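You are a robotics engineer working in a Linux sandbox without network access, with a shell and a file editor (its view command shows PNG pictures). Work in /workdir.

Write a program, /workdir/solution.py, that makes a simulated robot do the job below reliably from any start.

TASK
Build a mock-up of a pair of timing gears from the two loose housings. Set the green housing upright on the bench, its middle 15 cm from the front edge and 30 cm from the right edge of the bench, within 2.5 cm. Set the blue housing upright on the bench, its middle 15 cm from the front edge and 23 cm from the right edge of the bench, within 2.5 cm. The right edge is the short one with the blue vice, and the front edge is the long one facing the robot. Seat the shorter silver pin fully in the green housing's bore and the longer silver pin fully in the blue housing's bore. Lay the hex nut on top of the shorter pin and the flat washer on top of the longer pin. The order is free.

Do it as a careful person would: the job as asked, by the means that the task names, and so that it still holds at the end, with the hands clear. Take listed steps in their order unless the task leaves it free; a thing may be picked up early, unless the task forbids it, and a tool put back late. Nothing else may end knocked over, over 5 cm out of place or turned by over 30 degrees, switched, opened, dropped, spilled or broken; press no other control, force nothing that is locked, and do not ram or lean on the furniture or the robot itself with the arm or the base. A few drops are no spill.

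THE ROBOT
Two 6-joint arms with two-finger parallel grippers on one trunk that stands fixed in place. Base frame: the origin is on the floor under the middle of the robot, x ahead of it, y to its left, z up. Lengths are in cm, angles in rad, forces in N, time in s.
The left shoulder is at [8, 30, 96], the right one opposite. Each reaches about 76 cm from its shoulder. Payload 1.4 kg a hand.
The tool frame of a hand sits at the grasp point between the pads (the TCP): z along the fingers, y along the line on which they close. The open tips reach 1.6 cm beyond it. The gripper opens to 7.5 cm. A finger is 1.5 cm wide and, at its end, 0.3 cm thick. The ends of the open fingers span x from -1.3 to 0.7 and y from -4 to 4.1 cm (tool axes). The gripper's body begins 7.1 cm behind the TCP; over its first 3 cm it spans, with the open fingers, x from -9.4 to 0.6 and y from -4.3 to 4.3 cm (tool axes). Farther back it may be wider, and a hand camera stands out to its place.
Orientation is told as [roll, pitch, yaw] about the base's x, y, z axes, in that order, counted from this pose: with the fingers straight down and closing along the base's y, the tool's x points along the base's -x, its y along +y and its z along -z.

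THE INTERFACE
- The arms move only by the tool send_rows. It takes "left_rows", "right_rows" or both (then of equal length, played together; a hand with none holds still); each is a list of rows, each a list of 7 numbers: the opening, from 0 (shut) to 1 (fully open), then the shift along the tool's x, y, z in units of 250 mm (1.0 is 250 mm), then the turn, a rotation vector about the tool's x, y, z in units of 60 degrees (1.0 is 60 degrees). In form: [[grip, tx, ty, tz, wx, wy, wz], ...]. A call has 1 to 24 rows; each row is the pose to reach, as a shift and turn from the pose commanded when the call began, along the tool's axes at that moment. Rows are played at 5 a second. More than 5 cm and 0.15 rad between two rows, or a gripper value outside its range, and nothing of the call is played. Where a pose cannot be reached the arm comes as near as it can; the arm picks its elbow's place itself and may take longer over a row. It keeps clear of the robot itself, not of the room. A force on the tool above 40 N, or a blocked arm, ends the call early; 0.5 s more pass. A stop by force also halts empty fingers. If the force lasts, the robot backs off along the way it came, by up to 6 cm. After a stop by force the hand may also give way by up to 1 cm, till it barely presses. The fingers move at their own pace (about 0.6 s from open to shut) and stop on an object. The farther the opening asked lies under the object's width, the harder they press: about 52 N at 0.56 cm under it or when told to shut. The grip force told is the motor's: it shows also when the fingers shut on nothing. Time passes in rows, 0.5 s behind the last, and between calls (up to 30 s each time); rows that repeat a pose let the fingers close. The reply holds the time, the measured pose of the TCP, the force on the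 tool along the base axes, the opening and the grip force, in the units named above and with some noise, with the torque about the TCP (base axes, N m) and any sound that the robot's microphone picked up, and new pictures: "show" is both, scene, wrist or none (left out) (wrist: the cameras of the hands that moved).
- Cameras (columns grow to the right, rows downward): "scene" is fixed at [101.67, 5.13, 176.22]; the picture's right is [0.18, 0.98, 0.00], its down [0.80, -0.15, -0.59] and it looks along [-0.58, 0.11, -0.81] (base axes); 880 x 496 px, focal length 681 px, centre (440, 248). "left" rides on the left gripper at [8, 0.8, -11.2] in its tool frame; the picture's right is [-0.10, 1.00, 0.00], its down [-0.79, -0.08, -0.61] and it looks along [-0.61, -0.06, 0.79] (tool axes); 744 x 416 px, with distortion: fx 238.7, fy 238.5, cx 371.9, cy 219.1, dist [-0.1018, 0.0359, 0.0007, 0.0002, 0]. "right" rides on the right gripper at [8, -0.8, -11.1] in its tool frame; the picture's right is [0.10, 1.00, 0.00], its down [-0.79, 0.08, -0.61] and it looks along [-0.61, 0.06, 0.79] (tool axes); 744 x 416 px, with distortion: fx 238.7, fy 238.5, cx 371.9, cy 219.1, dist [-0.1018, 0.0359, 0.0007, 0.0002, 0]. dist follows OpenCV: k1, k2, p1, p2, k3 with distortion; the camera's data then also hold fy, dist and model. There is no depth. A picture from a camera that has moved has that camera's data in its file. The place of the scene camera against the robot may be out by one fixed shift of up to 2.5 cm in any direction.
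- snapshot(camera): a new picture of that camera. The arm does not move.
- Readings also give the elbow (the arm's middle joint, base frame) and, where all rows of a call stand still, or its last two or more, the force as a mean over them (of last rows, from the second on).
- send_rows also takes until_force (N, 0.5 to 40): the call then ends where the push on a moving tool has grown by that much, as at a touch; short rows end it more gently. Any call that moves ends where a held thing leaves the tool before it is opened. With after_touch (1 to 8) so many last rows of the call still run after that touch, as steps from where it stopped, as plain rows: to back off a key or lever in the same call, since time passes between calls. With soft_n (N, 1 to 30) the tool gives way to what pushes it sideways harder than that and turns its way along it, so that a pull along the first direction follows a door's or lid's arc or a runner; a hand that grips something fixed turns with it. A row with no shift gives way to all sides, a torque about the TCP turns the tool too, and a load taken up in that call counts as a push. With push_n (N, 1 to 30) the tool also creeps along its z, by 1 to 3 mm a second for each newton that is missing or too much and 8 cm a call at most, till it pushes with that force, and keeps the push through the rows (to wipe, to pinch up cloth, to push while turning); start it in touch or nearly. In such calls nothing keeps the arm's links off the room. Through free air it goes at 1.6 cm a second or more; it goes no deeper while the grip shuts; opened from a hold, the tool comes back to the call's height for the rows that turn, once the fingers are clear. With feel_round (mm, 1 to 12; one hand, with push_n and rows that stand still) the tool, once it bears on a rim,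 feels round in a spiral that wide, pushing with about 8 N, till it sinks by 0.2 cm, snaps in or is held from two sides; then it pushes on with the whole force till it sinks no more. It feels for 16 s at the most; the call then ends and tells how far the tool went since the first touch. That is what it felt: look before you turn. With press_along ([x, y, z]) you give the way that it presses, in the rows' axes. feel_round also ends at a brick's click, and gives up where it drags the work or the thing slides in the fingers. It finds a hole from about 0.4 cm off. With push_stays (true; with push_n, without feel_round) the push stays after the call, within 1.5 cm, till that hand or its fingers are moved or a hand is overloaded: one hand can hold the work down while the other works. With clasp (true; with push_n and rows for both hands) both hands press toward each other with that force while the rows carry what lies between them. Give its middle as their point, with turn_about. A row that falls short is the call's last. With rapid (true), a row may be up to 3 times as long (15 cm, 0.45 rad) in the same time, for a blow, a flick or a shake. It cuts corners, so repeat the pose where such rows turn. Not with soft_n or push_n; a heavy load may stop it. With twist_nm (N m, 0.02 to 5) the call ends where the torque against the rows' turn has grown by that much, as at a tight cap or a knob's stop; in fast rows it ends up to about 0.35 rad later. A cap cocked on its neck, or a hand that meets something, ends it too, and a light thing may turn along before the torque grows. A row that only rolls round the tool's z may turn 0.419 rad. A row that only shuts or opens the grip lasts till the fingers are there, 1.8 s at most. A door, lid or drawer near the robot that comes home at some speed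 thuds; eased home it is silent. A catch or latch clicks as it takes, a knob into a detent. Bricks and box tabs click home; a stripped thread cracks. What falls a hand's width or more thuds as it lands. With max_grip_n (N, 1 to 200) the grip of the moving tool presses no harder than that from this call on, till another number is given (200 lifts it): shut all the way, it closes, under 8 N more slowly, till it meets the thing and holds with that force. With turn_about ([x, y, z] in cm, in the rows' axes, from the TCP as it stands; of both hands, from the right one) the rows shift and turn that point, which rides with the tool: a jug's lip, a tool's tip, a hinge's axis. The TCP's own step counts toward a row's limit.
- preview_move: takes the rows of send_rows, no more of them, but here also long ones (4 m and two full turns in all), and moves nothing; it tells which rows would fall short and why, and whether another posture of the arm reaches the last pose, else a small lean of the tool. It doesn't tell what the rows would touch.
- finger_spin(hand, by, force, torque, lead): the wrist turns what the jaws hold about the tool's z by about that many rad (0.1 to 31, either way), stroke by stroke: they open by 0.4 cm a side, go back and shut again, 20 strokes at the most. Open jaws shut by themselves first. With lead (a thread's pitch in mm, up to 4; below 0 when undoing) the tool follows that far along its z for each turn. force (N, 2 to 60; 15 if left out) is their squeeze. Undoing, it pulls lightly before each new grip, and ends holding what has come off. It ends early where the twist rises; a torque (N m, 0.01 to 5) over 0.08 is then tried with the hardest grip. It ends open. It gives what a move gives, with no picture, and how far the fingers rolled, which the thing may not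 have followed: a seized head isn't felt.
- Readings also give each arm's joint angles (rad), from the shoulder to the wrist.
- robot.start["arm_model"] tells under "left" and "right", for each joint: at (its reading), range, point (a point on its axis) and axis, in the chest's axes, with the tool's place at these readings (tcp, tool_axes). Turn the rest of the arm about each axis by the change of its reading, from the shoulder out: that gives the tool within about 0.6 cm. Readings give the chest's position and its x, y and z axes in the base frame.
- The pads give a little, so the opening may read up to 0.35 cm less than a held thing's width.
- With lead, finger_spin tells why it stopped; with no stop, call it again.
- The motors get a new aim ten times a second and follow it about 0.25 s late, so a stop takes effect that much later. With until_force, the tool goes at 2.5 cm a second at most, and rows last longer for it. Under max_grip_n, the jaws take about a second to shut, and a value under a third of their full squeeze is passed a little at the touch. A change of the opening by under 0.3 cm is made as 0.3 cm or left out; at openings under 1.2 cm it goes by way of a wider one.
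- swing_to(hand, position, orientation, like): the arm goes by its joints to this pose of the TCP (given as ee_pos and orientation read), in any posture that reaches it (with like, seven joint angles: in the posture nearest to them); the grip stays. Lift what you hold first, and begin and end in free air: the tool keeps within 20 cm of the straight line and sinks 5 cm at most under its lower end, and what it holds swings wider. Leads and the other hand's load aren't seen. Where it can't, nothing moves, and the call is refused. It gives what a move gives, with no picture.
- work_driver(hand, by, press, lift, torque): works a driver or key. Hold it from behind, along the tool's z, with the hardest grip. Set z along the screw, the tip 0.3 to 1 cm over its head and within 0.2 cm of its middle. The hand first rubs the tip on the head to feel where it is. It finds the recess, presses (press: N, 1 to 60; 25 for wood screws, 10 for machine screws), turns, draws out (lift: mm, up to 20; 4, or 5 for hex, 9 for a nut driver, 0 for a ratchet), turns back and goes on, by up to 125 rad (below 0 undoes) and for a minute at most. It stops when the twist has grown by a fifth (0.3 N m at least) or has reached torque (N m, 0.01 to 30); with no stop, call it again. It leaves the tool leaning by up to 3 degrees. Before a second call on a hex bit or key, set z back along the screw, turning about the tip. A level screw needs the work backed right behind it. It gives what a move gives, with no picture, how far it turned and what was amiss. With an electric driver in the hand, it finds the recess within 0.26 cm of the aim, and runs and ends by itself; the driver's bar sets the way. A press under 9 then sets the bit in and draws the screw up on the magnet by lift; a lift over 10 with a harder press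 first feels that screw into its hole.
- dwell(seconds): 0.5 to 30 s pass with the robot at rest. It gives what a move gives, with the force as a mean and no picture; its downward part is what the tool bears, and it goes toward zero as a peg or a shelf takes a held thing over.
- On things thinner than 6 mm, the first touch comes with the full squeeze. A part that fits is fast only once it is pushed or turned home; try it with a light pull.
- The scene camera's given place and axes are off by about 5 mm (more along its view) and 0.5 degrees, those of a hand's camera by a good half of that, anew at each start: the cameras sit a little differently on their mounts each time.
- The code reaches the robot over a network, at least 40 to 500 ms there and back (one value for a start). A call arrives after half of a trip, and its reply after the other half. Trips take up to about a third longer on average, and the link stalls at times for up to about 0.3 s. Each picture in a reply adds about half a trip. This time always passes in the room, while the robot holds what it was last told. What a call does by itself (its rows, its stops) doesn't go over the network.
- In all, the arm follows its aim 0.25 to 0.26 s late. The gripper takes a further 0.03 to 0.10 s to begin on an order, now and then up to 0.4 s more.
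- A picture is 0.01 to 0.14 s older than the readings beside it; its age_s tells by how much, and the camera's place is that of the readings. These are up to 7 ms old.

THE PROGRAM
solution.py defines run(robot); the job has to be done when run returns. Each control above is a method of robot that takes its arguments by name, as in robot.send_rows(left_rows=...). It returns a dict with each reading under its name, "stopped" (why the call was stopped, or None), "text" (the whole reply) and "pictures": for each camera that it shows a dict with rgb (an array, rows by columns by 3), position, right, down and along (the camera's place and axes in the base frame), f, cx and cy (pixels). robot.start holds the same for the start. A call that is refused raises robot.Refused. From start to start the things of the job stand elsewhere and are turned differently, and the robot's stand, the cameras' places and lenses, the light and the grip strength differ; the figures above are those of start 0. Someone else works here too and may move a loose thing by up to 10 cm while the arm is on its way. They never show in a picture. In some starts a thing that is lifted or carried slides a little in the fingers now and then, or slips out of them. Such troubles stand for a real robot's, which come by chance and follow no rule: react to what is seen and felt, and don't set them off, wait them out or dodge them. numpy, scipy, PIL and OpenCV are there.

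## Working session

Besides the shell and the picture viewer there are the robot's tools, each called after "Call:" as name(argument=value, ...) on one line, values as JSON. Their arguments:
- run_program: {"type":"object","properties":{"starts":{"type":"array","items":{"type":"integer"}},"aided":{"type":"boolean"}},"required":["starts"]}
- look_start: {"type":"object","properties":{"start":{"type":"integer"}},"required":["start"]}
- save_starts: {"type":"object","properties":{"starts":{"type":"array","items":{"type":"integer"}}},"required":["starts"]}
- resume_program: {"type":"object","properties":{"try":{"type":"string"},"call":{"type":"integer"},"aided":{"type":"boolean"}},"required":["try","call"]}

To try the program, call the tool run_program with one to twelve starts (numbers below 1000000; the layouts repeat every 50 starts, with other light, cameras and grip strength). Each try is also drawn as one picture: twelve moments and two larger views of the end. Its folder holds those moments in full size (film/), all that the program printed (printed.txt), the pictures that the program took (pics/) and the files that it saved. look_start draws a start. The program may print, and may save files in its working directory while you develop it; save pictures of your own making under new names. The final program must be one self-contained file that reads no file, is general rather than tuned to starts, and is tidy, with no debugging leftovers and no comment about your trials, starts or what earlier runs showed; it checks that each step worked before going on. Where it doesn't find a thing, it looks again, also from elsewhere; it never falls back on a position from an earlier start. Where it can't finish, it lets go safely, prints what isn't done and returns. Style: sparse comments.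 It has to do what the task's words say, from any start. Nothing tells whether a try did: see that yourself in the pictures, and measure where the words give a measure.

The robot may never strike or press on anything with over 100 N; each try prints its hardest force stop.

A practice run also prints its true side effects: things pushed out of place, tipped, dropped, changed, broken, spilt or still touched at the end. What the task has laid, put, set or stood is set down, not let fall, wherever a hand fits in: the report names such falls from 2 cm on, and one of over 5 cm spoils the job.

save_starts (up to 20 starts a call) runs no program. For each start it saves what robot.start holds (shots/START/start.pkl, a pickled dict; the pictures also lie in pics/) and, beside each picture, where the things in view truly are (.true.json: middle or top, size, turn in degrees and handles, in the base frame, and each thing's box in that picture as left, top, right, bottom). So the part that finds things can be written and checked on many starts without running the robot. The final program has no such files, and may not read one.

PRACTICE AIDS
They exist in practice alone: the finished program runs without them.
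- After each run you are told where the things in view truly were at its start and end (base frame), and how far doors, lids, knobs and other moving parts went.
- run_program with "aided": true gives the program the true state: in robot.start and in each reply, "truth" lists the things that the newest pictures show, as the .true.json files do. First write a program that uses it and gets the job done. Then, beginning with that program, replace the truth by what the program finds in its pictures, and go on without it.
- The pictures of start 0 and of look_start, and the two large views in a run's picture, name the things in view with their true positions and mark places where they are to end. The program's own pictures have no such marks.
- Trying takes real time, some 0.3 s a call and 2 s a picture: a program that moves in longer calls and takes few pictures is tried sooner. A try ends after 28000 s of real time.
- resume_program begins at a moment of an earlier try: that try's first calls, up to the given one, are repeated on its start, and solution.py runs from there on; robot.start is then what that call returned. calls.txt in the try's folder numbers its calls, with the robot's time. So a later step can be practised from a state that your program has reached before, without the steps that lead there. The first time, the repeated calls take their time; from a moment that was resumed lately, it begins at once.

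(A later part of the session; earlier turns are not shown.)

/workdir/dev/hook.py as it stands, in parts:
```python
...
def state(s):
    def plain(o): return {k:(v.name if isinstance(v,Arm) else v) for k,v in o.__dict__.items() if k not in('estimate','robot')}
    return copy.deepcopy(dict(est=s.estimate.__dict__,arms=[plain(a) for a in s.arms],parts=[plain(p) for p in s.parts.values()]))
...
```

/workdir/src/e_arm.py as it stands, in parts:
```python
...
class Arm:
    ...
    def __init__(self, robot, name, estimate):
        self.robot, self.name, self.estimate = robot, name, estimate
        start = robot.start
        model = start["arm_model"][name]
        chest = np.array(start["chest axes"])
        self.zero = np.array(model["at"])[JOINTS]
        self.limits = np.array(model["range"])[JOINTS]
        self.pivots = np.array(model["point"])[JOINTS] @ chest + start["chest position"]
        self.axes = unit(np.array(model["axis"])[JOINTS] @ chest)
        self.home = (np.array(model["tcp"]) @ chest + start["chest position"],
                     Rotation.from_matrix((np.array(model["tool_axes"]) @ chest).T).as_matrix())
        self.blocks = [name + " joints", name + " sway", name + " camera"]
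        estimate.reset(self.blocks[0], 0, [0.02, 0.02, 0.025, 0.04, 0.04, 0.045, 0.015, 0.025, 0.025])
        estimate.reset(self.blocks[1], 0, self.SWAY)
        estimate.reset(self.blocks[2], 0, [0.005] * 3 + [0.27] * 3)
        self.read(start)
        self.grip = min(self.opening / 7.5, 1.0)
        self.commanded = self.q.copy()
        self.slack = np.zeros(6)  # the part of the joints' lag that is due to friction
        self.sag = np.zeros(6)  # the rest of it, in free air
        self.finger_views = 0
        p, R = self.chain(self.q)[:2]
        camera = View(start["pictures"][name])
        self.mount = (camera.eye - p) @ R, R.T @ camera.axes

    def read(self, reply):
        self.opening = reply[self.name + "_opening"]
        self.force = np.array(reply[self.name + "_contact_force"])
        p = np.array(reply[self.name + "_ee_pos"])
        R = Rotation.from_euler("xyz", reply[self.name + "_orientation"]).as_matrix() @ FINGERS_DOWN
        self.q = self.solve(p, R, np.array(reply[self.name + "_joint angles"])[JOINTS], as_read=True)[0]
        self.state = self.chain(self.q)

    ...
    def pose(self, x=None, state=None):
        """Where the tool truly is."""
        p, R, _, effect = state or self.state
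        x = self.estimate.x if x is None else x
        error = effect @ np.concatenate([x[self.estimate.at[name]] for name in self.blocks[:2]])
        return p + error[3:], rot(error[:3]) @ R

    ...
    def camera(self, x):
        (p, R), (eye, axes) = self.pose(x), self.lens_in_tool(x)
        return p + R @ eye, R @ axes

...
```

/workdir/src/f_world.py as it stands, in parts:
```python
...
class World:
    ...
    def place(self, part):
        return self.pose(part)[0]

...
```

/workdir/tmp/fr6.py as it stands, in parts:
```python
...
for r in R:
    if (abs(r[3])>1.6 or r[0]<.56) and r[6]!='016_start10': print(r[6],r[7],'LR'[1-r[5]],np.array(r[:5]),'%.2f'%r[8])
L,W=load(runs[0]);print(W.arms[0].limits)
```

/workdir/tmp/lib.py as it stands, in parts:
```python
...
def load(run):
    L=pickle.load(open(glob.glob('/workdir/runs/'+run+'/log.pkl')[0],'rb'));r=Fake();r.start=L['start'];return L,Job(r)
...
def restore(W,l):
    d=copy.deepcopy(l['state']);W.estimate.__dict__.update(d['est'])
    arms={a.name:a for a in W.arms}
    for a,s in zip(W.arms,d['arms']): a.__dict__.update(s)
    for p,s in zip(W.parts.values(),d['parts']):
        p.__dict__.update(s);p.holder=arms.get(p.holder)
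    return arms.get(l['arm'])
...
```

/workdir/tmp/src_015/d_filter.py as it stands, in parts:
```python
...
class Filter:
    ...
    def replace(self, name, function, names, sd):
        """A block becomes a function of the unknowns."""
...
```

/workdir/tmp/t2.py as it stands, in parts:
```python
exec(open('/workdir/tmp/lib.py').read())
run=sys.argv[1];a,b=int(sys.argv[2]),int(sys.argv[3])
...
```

```bash
cd /workdir && cat > tmp/t3.py <<'EOF'
exec(open('/workdir/tmp/lib.py').read())
L,W=load('016_start10');C=L['calls']
for i in range(29,37):
    l=L['looks'][i];arm=restore(W,l)
    if arm: print(i,l['call'],np.array(l['pic']['position'])-(arm.state[0]+arm.state[1]@arm.mount[0]),l['pic'].get('age_s'))
for i in(82,86,88,91,95,96,97,101,102): print(i,C[i-1][2]['text'][:700].replace('\n',' | '),'\n')
EOF
python3 tmp/t3.py | cut -c1-520; sed -n 80,108p runs/016_start10/calls.txt | tr '\n' ';'
```

```text
30 83 [-0.02 -0.03 -0.28] 0.052
31 85 [ 0.   -0.03  0.06] 0.038
32 87 [ 0.02 -0.06  0.06] 0.043
33 90 [ 0.03 -0.06  0.09] 0.043
34 92 [-0.13  0.1  -0.15] 0.042
35 94 [-0.05 -0.05 -0.01] 0.031
82 time: 145.1 | left_ee_pos: [64.13, -2.46, 93.53] | left_orientation: [-0.026, -0.911, -0.313] | left_contact_force: [-13.1, 8.7, -1.6] | left_torque: [-0.12, -0.05, 0.01] | left_opening: 7.5 | left_grasp_force: 0.1 | left_joint angles: [0.538, 1.101, 0.0, 0.555, 0.581, 1.724, 0.14] | left_elbow: [27.9, 16.88, 107.91] | right_ee_pos: [27.02, -33.18, 100.29] | right_orientation: [0.021, -0.068, -0.025] | right_contact_force: [2.1, 0.0, 1.3] | right_torque: [-0.04, 0.0, 0.01] | right_opening: 7.49 | right_grasp_for

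86 time: 150.6 | left_ee_pos: [64.41, -1.81, 92.15] | left_orientation: [-0.006, -0.888, -0.325] | left_contact_force: [-10.4, 6.7, -2.8] | left_torque: [-0.06, -0.06, -0.05] | left_opening: 7.5 | left_grasp_force: 0.2 | left_joint angles: [0.529, 1.129, 0.0, 0.541, 0.593, 1.723, 0.129] | left_elbow: [28.31, 17.0, 107.32] | right_ee_pos: [27.02, -33.18, 100.29] | right_orientation: [0.021, -0.068, -0.025] | right_contact_force: [1.3, -1.0, 0.2] | right_torque: [-0.04, 0.01, -0.03] | right_opening: 7.49 | right_gras

88 time: 152.0 | left_ee_pos: [62.97, -0.97, 87.84] | left_orientation: [0.033, -0.763, -0.354] | left_contact_force: [5.0, -3.9, -1.9] | left_torque: [0.0, 0.06, -0.01] | left_opening: 7.5 | left_grasp_force: 0.1 | left_joint angles: [0.529, 1.203, 0.0, 0.496, 0.693, 1.723, 0.127] | left_elbow: [29.0, 16.59, 105.5] | right_ee_pos: [27.03, -33.18, 100.29] | right_orientation: [0.019, -0.068, -0.025] | right_contact_force: [-0.4, -0.4, 0.8] | right_torque: [0.01, -0.02, 0.02] | right_opening: 7.49 | right_grasp_forc

91 time: 157.3 | left_ee_pos: [64.27, -1.84, 93.96] | left_orientation: [-0.052, -0.925, -0.113] | left_contact_force: [-10.5, 6.6, -2.3] | left_torque: [-0.02, -0.1, -0.03] | left_opening: 7.5 | left_grasp_force: 0.0 | left_joint angles: [0.557, 1.126, 0.0, 0.494, 0.632, 1.869, 0.274] | left_elbow: [27.89, 16.29, 107.28] | right_ee_pos: [27.03, -33.18, 100.29] | right_orientation: [0.019, -0.068, -0.025] | right_contact_force: [0.0, 0.7, -0.6] | right_torque: [0.0, -0.02, 0.0] | right_opening: 7.49 | right_grasp_f

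95 time: 161.8 | left_ee_pos: [64.52, -2.35, 89.97] | left_orientation: [-0.051, -0.904, -0.11] | left_contact_force: [-11.8, 8.3, -0.6] | left_torque: [-0.07, -0.08, -0.04] | left_opening: 4.1 | left_grasp_force: 0.1 | left_joint angles: [0.56, 1.175, 0.0, 0.546, 0.555, 1.873, 0.286] | left_elbow: [28.29, 15.99, 106.2] | right_ee_pos: [27.03, -33.18, 100.29] | right_orientation: [0.019, -0.068, -0.025] | right_contact_force: [0.7, -0.1, -0.1] | right_torque: [-0.01, 0.01, 0.01] | right_opening: 7.49 | right_grasp_

96 time: 163.2 | left_ee_pos: [64.44, -1.99, 89.45] | left_orientation: [-0.033, -0.886, -0.119] | left_contact_force: [0.3, 0.3, -0.3] | left_torque: [0.02, 0.01, 0.06] | left_opening: 4.1 | left_grasp_force: 0.0 | left_joint angles: [0.559, 1.189, 0.0, 0.525, 0.579, 1.874, 0.284] | left_elbow: [28.49, 16.01, 105.8] | right_ee_pos: [27.03, -33.18, 100.29] | right_orientation: [0.019, -0.068, -0.025] | right_contact_force: [-0.3, 0.3, -0.1] | right_torque: [-0.01, -0.02, 0.03] | right_opening: 7.49 | right_grasp_fo

97 time: 164.4 | left_ee_pos: [64.6, -2.52, 89.57] | left_orientation: [-0.044, -0.9, -0.115] | left_contact_force: [-9.1, 5.2, 0.0] | left_torque: [0.0, -0.04, -0.06] | left_opening: 4.1 | left_grasp_force: 0.0 | left_joint angles: [0.564, 1.203, 0.0, 0.504, 0.572, 1.874, 0.286] | left_elbow: [28.51, 15.78, 105.51] | right_ee_pos: [27.03, -33.18, 100.29] | right_orientation: [0.019, -0.068, -0.025] | right_contact_force: [-0.7, -0.3, 0.4] | right_torque: [-0.01, 0.02, 0.01] | right_opening: 7.49 | right_grasp_forc

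101 time: 171.4 | left_ee_pos: [64.51, -2.17, 88.98] | left_orientation: [-0.044, -0.894, -0.114] | left_contact_force: [-9.7, 5.4, -0.4] | left_mean force: [-10.28, 6.24, -0.27] | left_torque: [-0.02, -0.08, -0.02] | left_opening: 2.39 | left_grasp_force: 59.5 | left_joint angles: [0.559, 1.176, 0.0, 0.574, 0.534, 1.869, 0.284] | left_elbow: [28.41, 16.01, 106.2] | right_ee_pos: [27.03, -33.18, 100.29] | right_orientation: [0.019, -0.068, -0.025] | right_contact_force: [-0.1, -1.2, -0.5] | right_mean force: [0.23,

102 time: 173.3 | left_ee_pos: [64.29, -2.08, 89.33] | left_orientation: [-0.027, -0.878, -0.127] | left_contact_force: [-10.2, 5.7, -3.6] | left_torque: [0.06, 0.01, 0.03] | left_opening: 2.39 | left_grasp_force: 58.9 | left_joint angles: [0.56, 1.199, 0.0, 0.506, 0.599, 1.874, 0.284] | left_elbow: [28.49, 15.92, 105.62] | right_ee_pos: [27.03, -33.18, 100.29] | right_orientation: [0.019, -0.068, -0.025] | right_contact_force: [0.5, 0.3, 0.1] | right_torque: [-0.01, 0.02, -0.02] | right_opening: 7.49 | right_grasp

80 139.2 s send_rows;81 139.3 s snapshot;82 145.1 s send_rows;83 145.2 s snapshot;84 147.3 s send_rows;85 147.5 s snapshot;86 150.6 s send_rows;87 150.6 s snapshot;88 152.0 s send_rows;89 154.0 s send_rows;90 154.1 s snapshot;91 157.3 s send_rows;92 157.4 s snapshot;93 159.7 s send_rows;94 159.8 s snapshot;95 161.8 s send_rows;96 163.2 s send_rows;97 164.4 s send_rows;98 165.7 s send_rows;99 168.3 s send_rows;100 170.4 s send_rows;101 171.4 s send_rows;102 173.3 s send_rows;103 174.4 s send_rows;104 176.2 s send_rows;105 177.0 s send_rows;106 178.6 s send_rows;107 180.2 s send_rows;108 184.6 s send_rows;
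```

```bash
cd /workdir && ls runs/016_start10/film runs/016_start10/pics | head -20; cat > tmp/t4.py <<'EOF'
exec(open('/workdir/tmp/lib.py').read())
L,W=load('016_start10')
for i in range(28,37):
    l=L['looks'][i];arm=restore(W,l)
    if arm:
        print(i,'read',arm.state[0],'est',arm.pose()[0],'eye',arm.camera(W.estimate.x)[0],'tilt est %.1f read %.1f'%(np.degrees(np.arccos(-arm.pose()[1][2,2])),np.degrees(np.arccos(-arm.state[1][2,2]))),'joints',np.degrees(W.estimate.x[W.estimate.at[arm.blocks[0]]]),'pin',W.place(W.parts['long']),l['truth']['long']['centre'])
EOF
python3 tmp/t4.py; python3 tmp/show.py 016_start10 30 32 34 35
```

```text
runs/016_start10/film:
00_0s.png
01_19s.png
02_34s.png
03_59s.png
04_84s.png
05_121s.png
06_147s.png
07_210s.png
08_259s.png
09_362s.png
10_421s.png
11_454s.png

runs/016_start10/pics:
000_left.json
000_left.png
000_right.json
000_right.png
000_scene.json
28 read [51.53  2.1  90.36] est [50.92  4.72 89.32] eye [41.85 10.46 97.67] tilt est 15.6 read 21.6 joints [-2.36  2.07 -1.2   6.91 -0.91  0.44  0.41 -2.48  0.65] pin [64.4   0.35 82.  ] [64.7, -0.5, 84.8]
30 read [64.13 -2.46 93.53] est [64.11  0.39 91.34] eye [51.38  4.85 93.04] tilt est 46.3 read 52.2 joints [-2.35  2.12 -1.3   6.98 -0.9   0.44  0.41 -2.51  0.9 ] pin [64.42  0.32 82.  ] [64.7, -0.5, 84.8]
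31 read [59.55  0.23 93.54] est [59.17  3.   91.78] eye [47.95  9.19 96.29] tilt est 34.1 read 40.1 joints [-2.35  2.12 -1.3   6.98 -0.9   0.44  0.41 -2.51  0.9 ] pin [64.42  0.32 82.  ] [64.7, -0.5, 84.8]
32 read [64.41 -1.81 92.15] est [63.83  0.74 89.66] eye [51.17  5.15 91.88] tilt est 44.1 read 50.9 joints [-2.07  1.89 -1.87  6.56 -0.77  0.77  0.55 -1.75  2.91] pin [64.36  0.2  82.  ] [64.7, -0.5, 84.8]
33 read [60.13  0.24 96.6 ] est [59.48  2.77 94.51] eye [48.08  9.11 98.35] tilt est 37.1 read 43.7 joints [-2.07  1.89 -1.87  6.56 -0.77  0.77  0.55 -1.75  2.91] pin [64.36  0.2  82.  ] [64.7, -0.5, 84.8]
34 read [64.27 -1.84 93.96] est [63.95  0.78 91.81] eye [50.61  2.9  93.35] tilt est 47.0 read 53.1 joints [-2.04  2.15 -1.45  6.69 -0.78  0.8   0.35 -2.32  2.4 ] pin [64.05  0.79 82.  ] [64.7, -0.5, 84.8]
35 read [63.9  -1.96 90.57] est [63.63  0.63 88.47] eye [50.34  2.74 90.39] tilt est 45.4 read 51.4 joints [-2.04  2.15 -1.45  6.69 -0.78  0.8   0.35 -2.32  2.4 ] pin [64.05  0.79 82.  ] [64.7, -0.5, 84.8]
```

View /workdir/tmp/a.png

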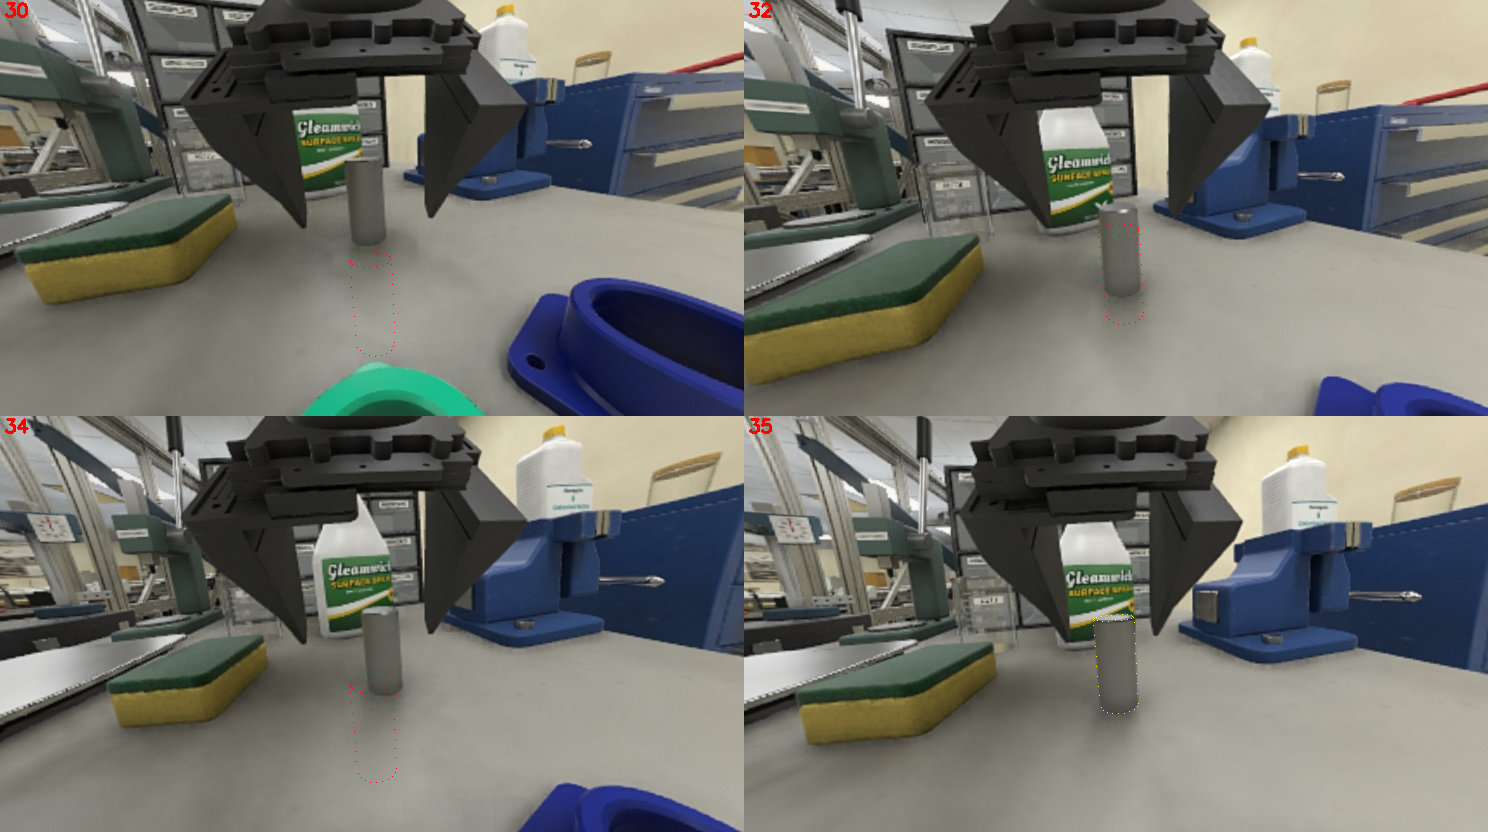

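```bash
cd /workdir && ls && cat build.sh && wc -l src/*.py && cat src/a_head.py src/e_arm.py
```

```text
__pycache__
build.sh
dev
pics
runs
shots
solution.py
src
start0
tmp
#!/bin/bash
# build.sh [dev]
cd /workdir
if [ "$1" = dev ]; then cat src/[a-z]_*.py dev/hook.py > solution.py
else cat src/[a-z]_*.py | grep -v -E '^\s*self\.(say|note)\(' > solution.py; fi
python3 -m py_compile solution.py
   60 src/a_head.py
  190 src/b_view.py
  111 src/c_find.py
   59 src/d_filter.py
  212 src/e_arm.py
  308 src/f_world.py
  102 src/g_plan.py
  426 src/h_job.py
 1468 total
"""Sets two housings on the bench, seats a pin in each and tops the pins with a nut and a washer.

Lengths are in cm. One Kalman filter holds the places of the parts and of the bench's edges together
with the errors of the cameras and arms; every picture refines it by fitting the parts' outlines.
"""
import cv2
import numpy as np
from scipy.linalg import block_diag
from scipy.spatial.transform import Rotation

BENCH = 82.0
UP = np.array([0.0, 0.0, 1.0])
FINGERS_DOWN = np.diag([-1.0, 1.0, -1.0])
JOINTS = [0, 1, 3, 4, 5, 6]

# Radius where it is gripped, and height.
SIZE = {"blue": (1.8, 2.3), "green": (2.0, 2.0), "long": (1.25, 5.7), "short": (1.25, 4.8),
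        "nut": (0.86, 0.8), "washer": (1.2, 0.25)}
HOUSINGS, PINS, RINGS = ("blue", "green"), ("long", "short"), ("nut", "washer")
NAMES = {"blue": "blue housing", "green": "green housing", "long": "longer pin", "short": "shorter pin",
         "nut": "nut", "washer": "washer"}
LOOKS_LIKE = {"long": "short", "short": "long", "nut": "washer", "washer": "nut"}
BORE = 1.39
FLANGE = (2.9, 2.4, 0.4)
FROM_EDGES = {"green": (15.0, 30.0), "blue": (15.0, 23.0)}
GOES_ON = {"short": "green", "long": "blue", "nut": "short", "washer": "long"}


def rot(v):
    return cv2.Rodrigues(np.array(v, float))[0]


def rotvec(R):
    return Rotation.from_matrix(R).as_rotvec()


def norm(v):
    return np.linalg.norm(v, axis=-1)


def unit(v):
    return v / (norm(v)[..., None] + 1e-12)


def wrap(angle, period=2 * np.pi):
    return (angle + period / 2) % period - period / 2


def grid(xs, ys):
    return np.stack(np.meshgrid(xs, ys, indexing="ij"), -1).reshape(-1, 2)


def square(reach, step):
    steps = np.arange(-reach, reach + step / 2, step)
    return np.pad(grid(steps, steps), ((0, 0), (0, 1)))


def on_bench(xy):
    xy = np.asarray(xy, float)[..., :2]
    return np.concatenate([xy, np.full(xy.shape[:-1] + (1,), BENCH)], -1)


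# ---------------------------------------------------------------- the arms

class Arm:
    """Kinematics with the learnt errors, and motion that takes up the joints' friction."""

    SWAY = np.array([0.004] * 3 + [0.12] * 3)

    def __init__(self, robot, name, estimate):
        self.robot, self.name, self.estimate = robot, name, estimate
        start = robot.start
        model = start["arm_model"][name]
        chest = np.array(start["chest axes"])
        self.zero = np.array(model["at"])[JOINTS]
        self.limits = np.array(model["range"])[JOINTS]
        self.pivots = np.array(model["point"])[JOINTS] @ chest + start["chest position"]
        self.axes = unit(np.array(model["axis"])[JOINTS] @ chest)
        self.home = (np.array(model["tcp"]) @ chest + start["chest position"],
                     Rotation.from_matrix((np.array(model["tool_axes"]) @ chest).T).as_matrix())
        self.blocks = [name + " joints", name + " sway", name + " camera"]
        estimate.reset(self.blocks[0], 0, [0.02, 0.02, 0.025, 0.04, 0.04, 0.045, 0.015, 0.025, 0.025])
        estimate.reset(self.blocks[1], 0, self.SWAY)
        estimate.reset(self.blocks[2], 0, [0.005] * 3 + [0.27] * 3)
        self.read(start)
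        self.grip = min(self.opening / 7.5, 1.0)
        self.commanded = self.q.copy()
        self.slack = np.zeros(6)  # the part of the joints' lag that is due to friction
        self.sag = np.zeros(6)  # the rest of it, in free air
        self.finger_views = 0
        p, R = self.chain(self.q)[:2]
        camera = View(start["pictures"][name])
        self.mount = (camera.eye - p) @ R, R.T @ camera.axes

    def read(self, reply):
        self.opening = reply[self.name + "_opening"]
        self.force = np.array(reply[self.name + "_contact_force"])
        p = np.array(reply[self.name + "_ee_pos"])
        R = Rotation.from_euler("xyz", reply[self.name + "_orientation"]).as_matrix() @ FINGERS_DOWN
        self.q = self.solve(p, R, np.array(reply[self.name + "_joint angles"])[JOINTS], as_read=True)[0]
        self.state = self.chain(self.q)

    def chain(self, q):
        """The tool's pose as read, its Jacobian, and how the joints' offsets and sag displace it."""
        M, shift, axes, pivots = np.eye(3), np.zeros(3), [], []
        for axis, pivot, angle in zip(self.axes, self.pivots, q - self.zero):
            axes.append(M @ axis)
            pivots.append(M @ pivot + shift)
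            M = M @ rot(axis * angle)
            shift = pivots[-1] - M @ pivot
        p, R = M @ self.home[0] + shift, M @ self.home[1]
        axes, pivots = np.array(axes), np.array(pivots)
        J = np.vstack([axes.T, np.cross(axes, p - pivots).T])
        torque = (np.cross(pivots[5] - pivots[1:4], -UP) * axes[1:4]).sum(1) / [40, 30, 20]
        return p, R, J, np.hstack([J, J[:, 1:4] * torque, np.eye(6)])

    def pose(self, x=None, state=None):
        """Where the tool truly is."""
        p, R, _, effect = state or self.state
        x = self.estimate.x if x is None else x
        error = effect @ np.concatenate([x[self.estimate.at[name]] for name in self.blocks[:2]])
        return p + error[3:], rot(error[:3]) @ R

    def lens_in_tool(self, x):
        error = x[self.estimate.at[self.blocks[2]]]
        return self.mount[0] + error[3:], rot(error[:3]) @ self.mount[1]

    def camera(self, x):
        (p, R), (eye, axes) = self.pose(x), self.lens_in_tool(x)
        return p + R @ eye, R @ axes

    def solve(self, p, R, q, as_read=False):
        """Joint angles near q for this pose, and whether they reach it."""
        for _ in range(25):
            state = self.chain(q)
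            here, turned = state[:2] if as_read else self.pose(state=state)
            miss = np.r_[20 * cv2.Rodrigues(R @ turned.T)[0].ravel(), p - here]
            if norm(miss) < 0.003:
                return q, True
            J = state[2] * np.array([20, 20, 20, 1, 1, 1])[:, None]
            step = np.linalg.solve(J.T @ J + 0.5 * np.eye(6), J.T @ miss)
            q = q + step / max(1, np.abs(step).max() / 0.4)
            if not as_read:
                q = np.clip(q, np.maximum(self.limits[:, 0], [-9, -9, 0.35, -9, -9, -9]), self.limits[:, 1])
        return q, False

    def bearing(self, p):
        return np.arctan2(p[1] - self.pivots[0, 1], p[0] - self.pivots[0, 0])

    def margin(self, p, R):
        """How far the joints stay from their ends and the elbow from straight; below 0 if out of reach."""
        if norm(p - R @ [4.3, 0, 16.7] - self.pivots[1]) > 63:
            return -1.0
        q, reached = self.solve(p, R, np.array([self.bearing(p) * self.axes[0, 2], 0.7, 1.3, 0.8, 1.57, 0]))
        return min((q - self.limits[:, 0]).min(), (self.limits[:, 1] - q).min(), q[2] - 0.4) if reached else -1.0

    def within_reach(self, p, R):
        """p, drawn in toward the shoulder as far as need be."""
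        inward = unit((self.pivots[0] - p) * [1, 1, 0])
        for _ in range(25):
            if self.margin(p, R) > 0.1:
                break
            p = p + inward
        return p

    def friction(self, q):
        """How far each joint stays behind its command in either direction; more with the arm stretched out."""
        stretch = norm((self.chain(q)[0] - self.pivots[0])[:2]) / 50
        return np.radians([0.2, 0.1 + 0.62 * stretch, 0.33, 0.27 * stretch, 0.27, 0.25])

    def steps(self, a, b):
        """Joint angles from a to b, no more than a row's length apart."""
        motion = self.chain((a + b) / 2)[2] @ (b - a)
        return np.linspace(a, b, int(max(norm(motion[:3]) / 0.13, norm(motion[3:]) / 4.4)) + 2)[1:]

    def play(self, joints, **options):
        """Sends commanded joint angles as rows; tells whether they ran to their end."""
        joints = np.vstack([self.steps(a, b) for a, b in zip([self.commanded, *joints], joints)])
        for first in range(0, len(joints), 24):
            rows, some = [], joints[first:first + 24]
            p0, R0 = self.chain(self.commanded)[:2]
            for q in some:
                p, R = self.chain(q)[:2]
                rows.append([float(v) for v in (self.grip, *((p - p0) @ R0 / 25), *(rotvec(R0.T @ R) * 3 / np.pi))])
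            p, R = self.pose()
            reply = self.robot.send_rows(**{self.name + "_rows": rows}, show="none", **options)
            self.read(reply)
            for q in some:
                self.slack = np.clip(self.slack + q - self.commanded, -self.friction(q), self.friction(q))
                self.commanded = q
            if reply["stopped"]:
                self.commanded, self.slack = self.q, -self.sag
            here, turned = self.pose()
            keep = np.exp(-(norm(here - p) + 15 * norm(rotvec(turned @ R.T))) / 15 - 0.08)
            self.estimate.fade(self.blocks[1], keep, self.SWAY * np.sqrt(1 - keep ** 2))
            if reply["stopped"]:
                return False
        return True

    def joint_path(self, poses, step):
        (p0, R0), path = self.pose(), [self.q]
        for p, R in poses:
            turn = rotvec(R @ R0.T)
            count = int(max(norm(p - p0) / step, norm(turn) / min(0.11, step * 0.06))) + 1
            for t in np.arange(1, count + 1) / count:
                path.append(self.solve(p0 + t * (p - p0), rot(t * turn) @ R0, path[-1])[0])
            p0, R0 = p, R
        return np.array(path[1:])

    def drive(self, path, offset):
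        """Commands each joint ahead of its path by its friction, and by an offset."""
        slacks = [self.slack]
        for a, b in zip([self.q, *path], path):
            slacks.append(np.clip(slacks[-1] + 12 * (b - a), -self.friction(b), self.friction(b)))
        return self.play(np.vstack([self.q + slacks[1], path + slacks[1:]]) + offset)

    def offset(self):
        return self.commanded - self.q - self.slack

    def follow(self, poses, step=2.5):
        """Moves the tool through these true poses in free air, by about step cm a row, and eases to a stop."""
        path = np.vstack([self.q, self.joint_path(poses, step)])
        ease = path[-1] + np.outer([0.4, 0.15, 0.04, 0], path[-2] - path[-1])
        done = self.drive(np.vstack([path[1:-1], ease]), self.sag)
        self.sag += 0.3 * (self.offset() - self.sag)
        return done

    def shift(self, poses, step=0.2):
        """Like follow, but as a change of the present command, so that a push stays."""
        return self.drive(self.joint_path(poses, step), self.offset())

    def rise(self, level):
        """Lifts the tool till it truly is that high."""
        for move in (self.follow, self.shift, self.shift):
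            p, R = self.pose()
            if p[2] < level - 0.3 and not move([(np.r_[p[:2], level], R)], 0.7):
                return False
        return True

    def nudge(self, by):
        """A small shift by base, shoulder and wrist alone, which act across each other and stick least."""
        used, change = [0, 1, 3], np.zeros(6)
        change[used] = np.linalg.solve(self.state[2][3:, used], by)
        return self.drive(self.q + np.outer([0.6, 1], change), self.offset())

    def settle(self, p, R, across, above=0.2, below=0.2, tries=5):
        """Corrects until the tool is that near p; tells whether it got there."""
        for left in range(tries, -1, -1):
            miss = p - self.pose()[0]
            if -above < miss[2] < below:
                if norm(miss[:2]) < across:
                    return True
                miss[2] = 0
            if not left or not (self.shift([(p, R)]) if norm(miss) > 0.8 else self.nudge(0.9 * miss)):
                return False

    def touch_down(self, expected):
        """Lowers the tool until it stays behind its command, as it does once it bears on something."""
        self.nudge(-UP * expected)
        start = self.pose()[0][2]
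        for count in range(1, 6):
            if not self.nudge(-UP * 0.17) or 0.17 * count - (start - self.pose()[0][2]) > 0.26:
                return

    def set_grip(self, opening, force=200):
        self.grip = float(np.clip(opening / 7.5, 0, 1))
        self.play([self.commanded] * (4 if force < 200 else 1), max_grip_n=force)


def hand_turn(yaw, tilt):
    """The tool's axes with the fingers leaning by tilt toward the bearing yaw, closing level."""
    return rot(UP * yaw) @ rot([0, -tilt, 0]) @ FINGERS_DOWN
```

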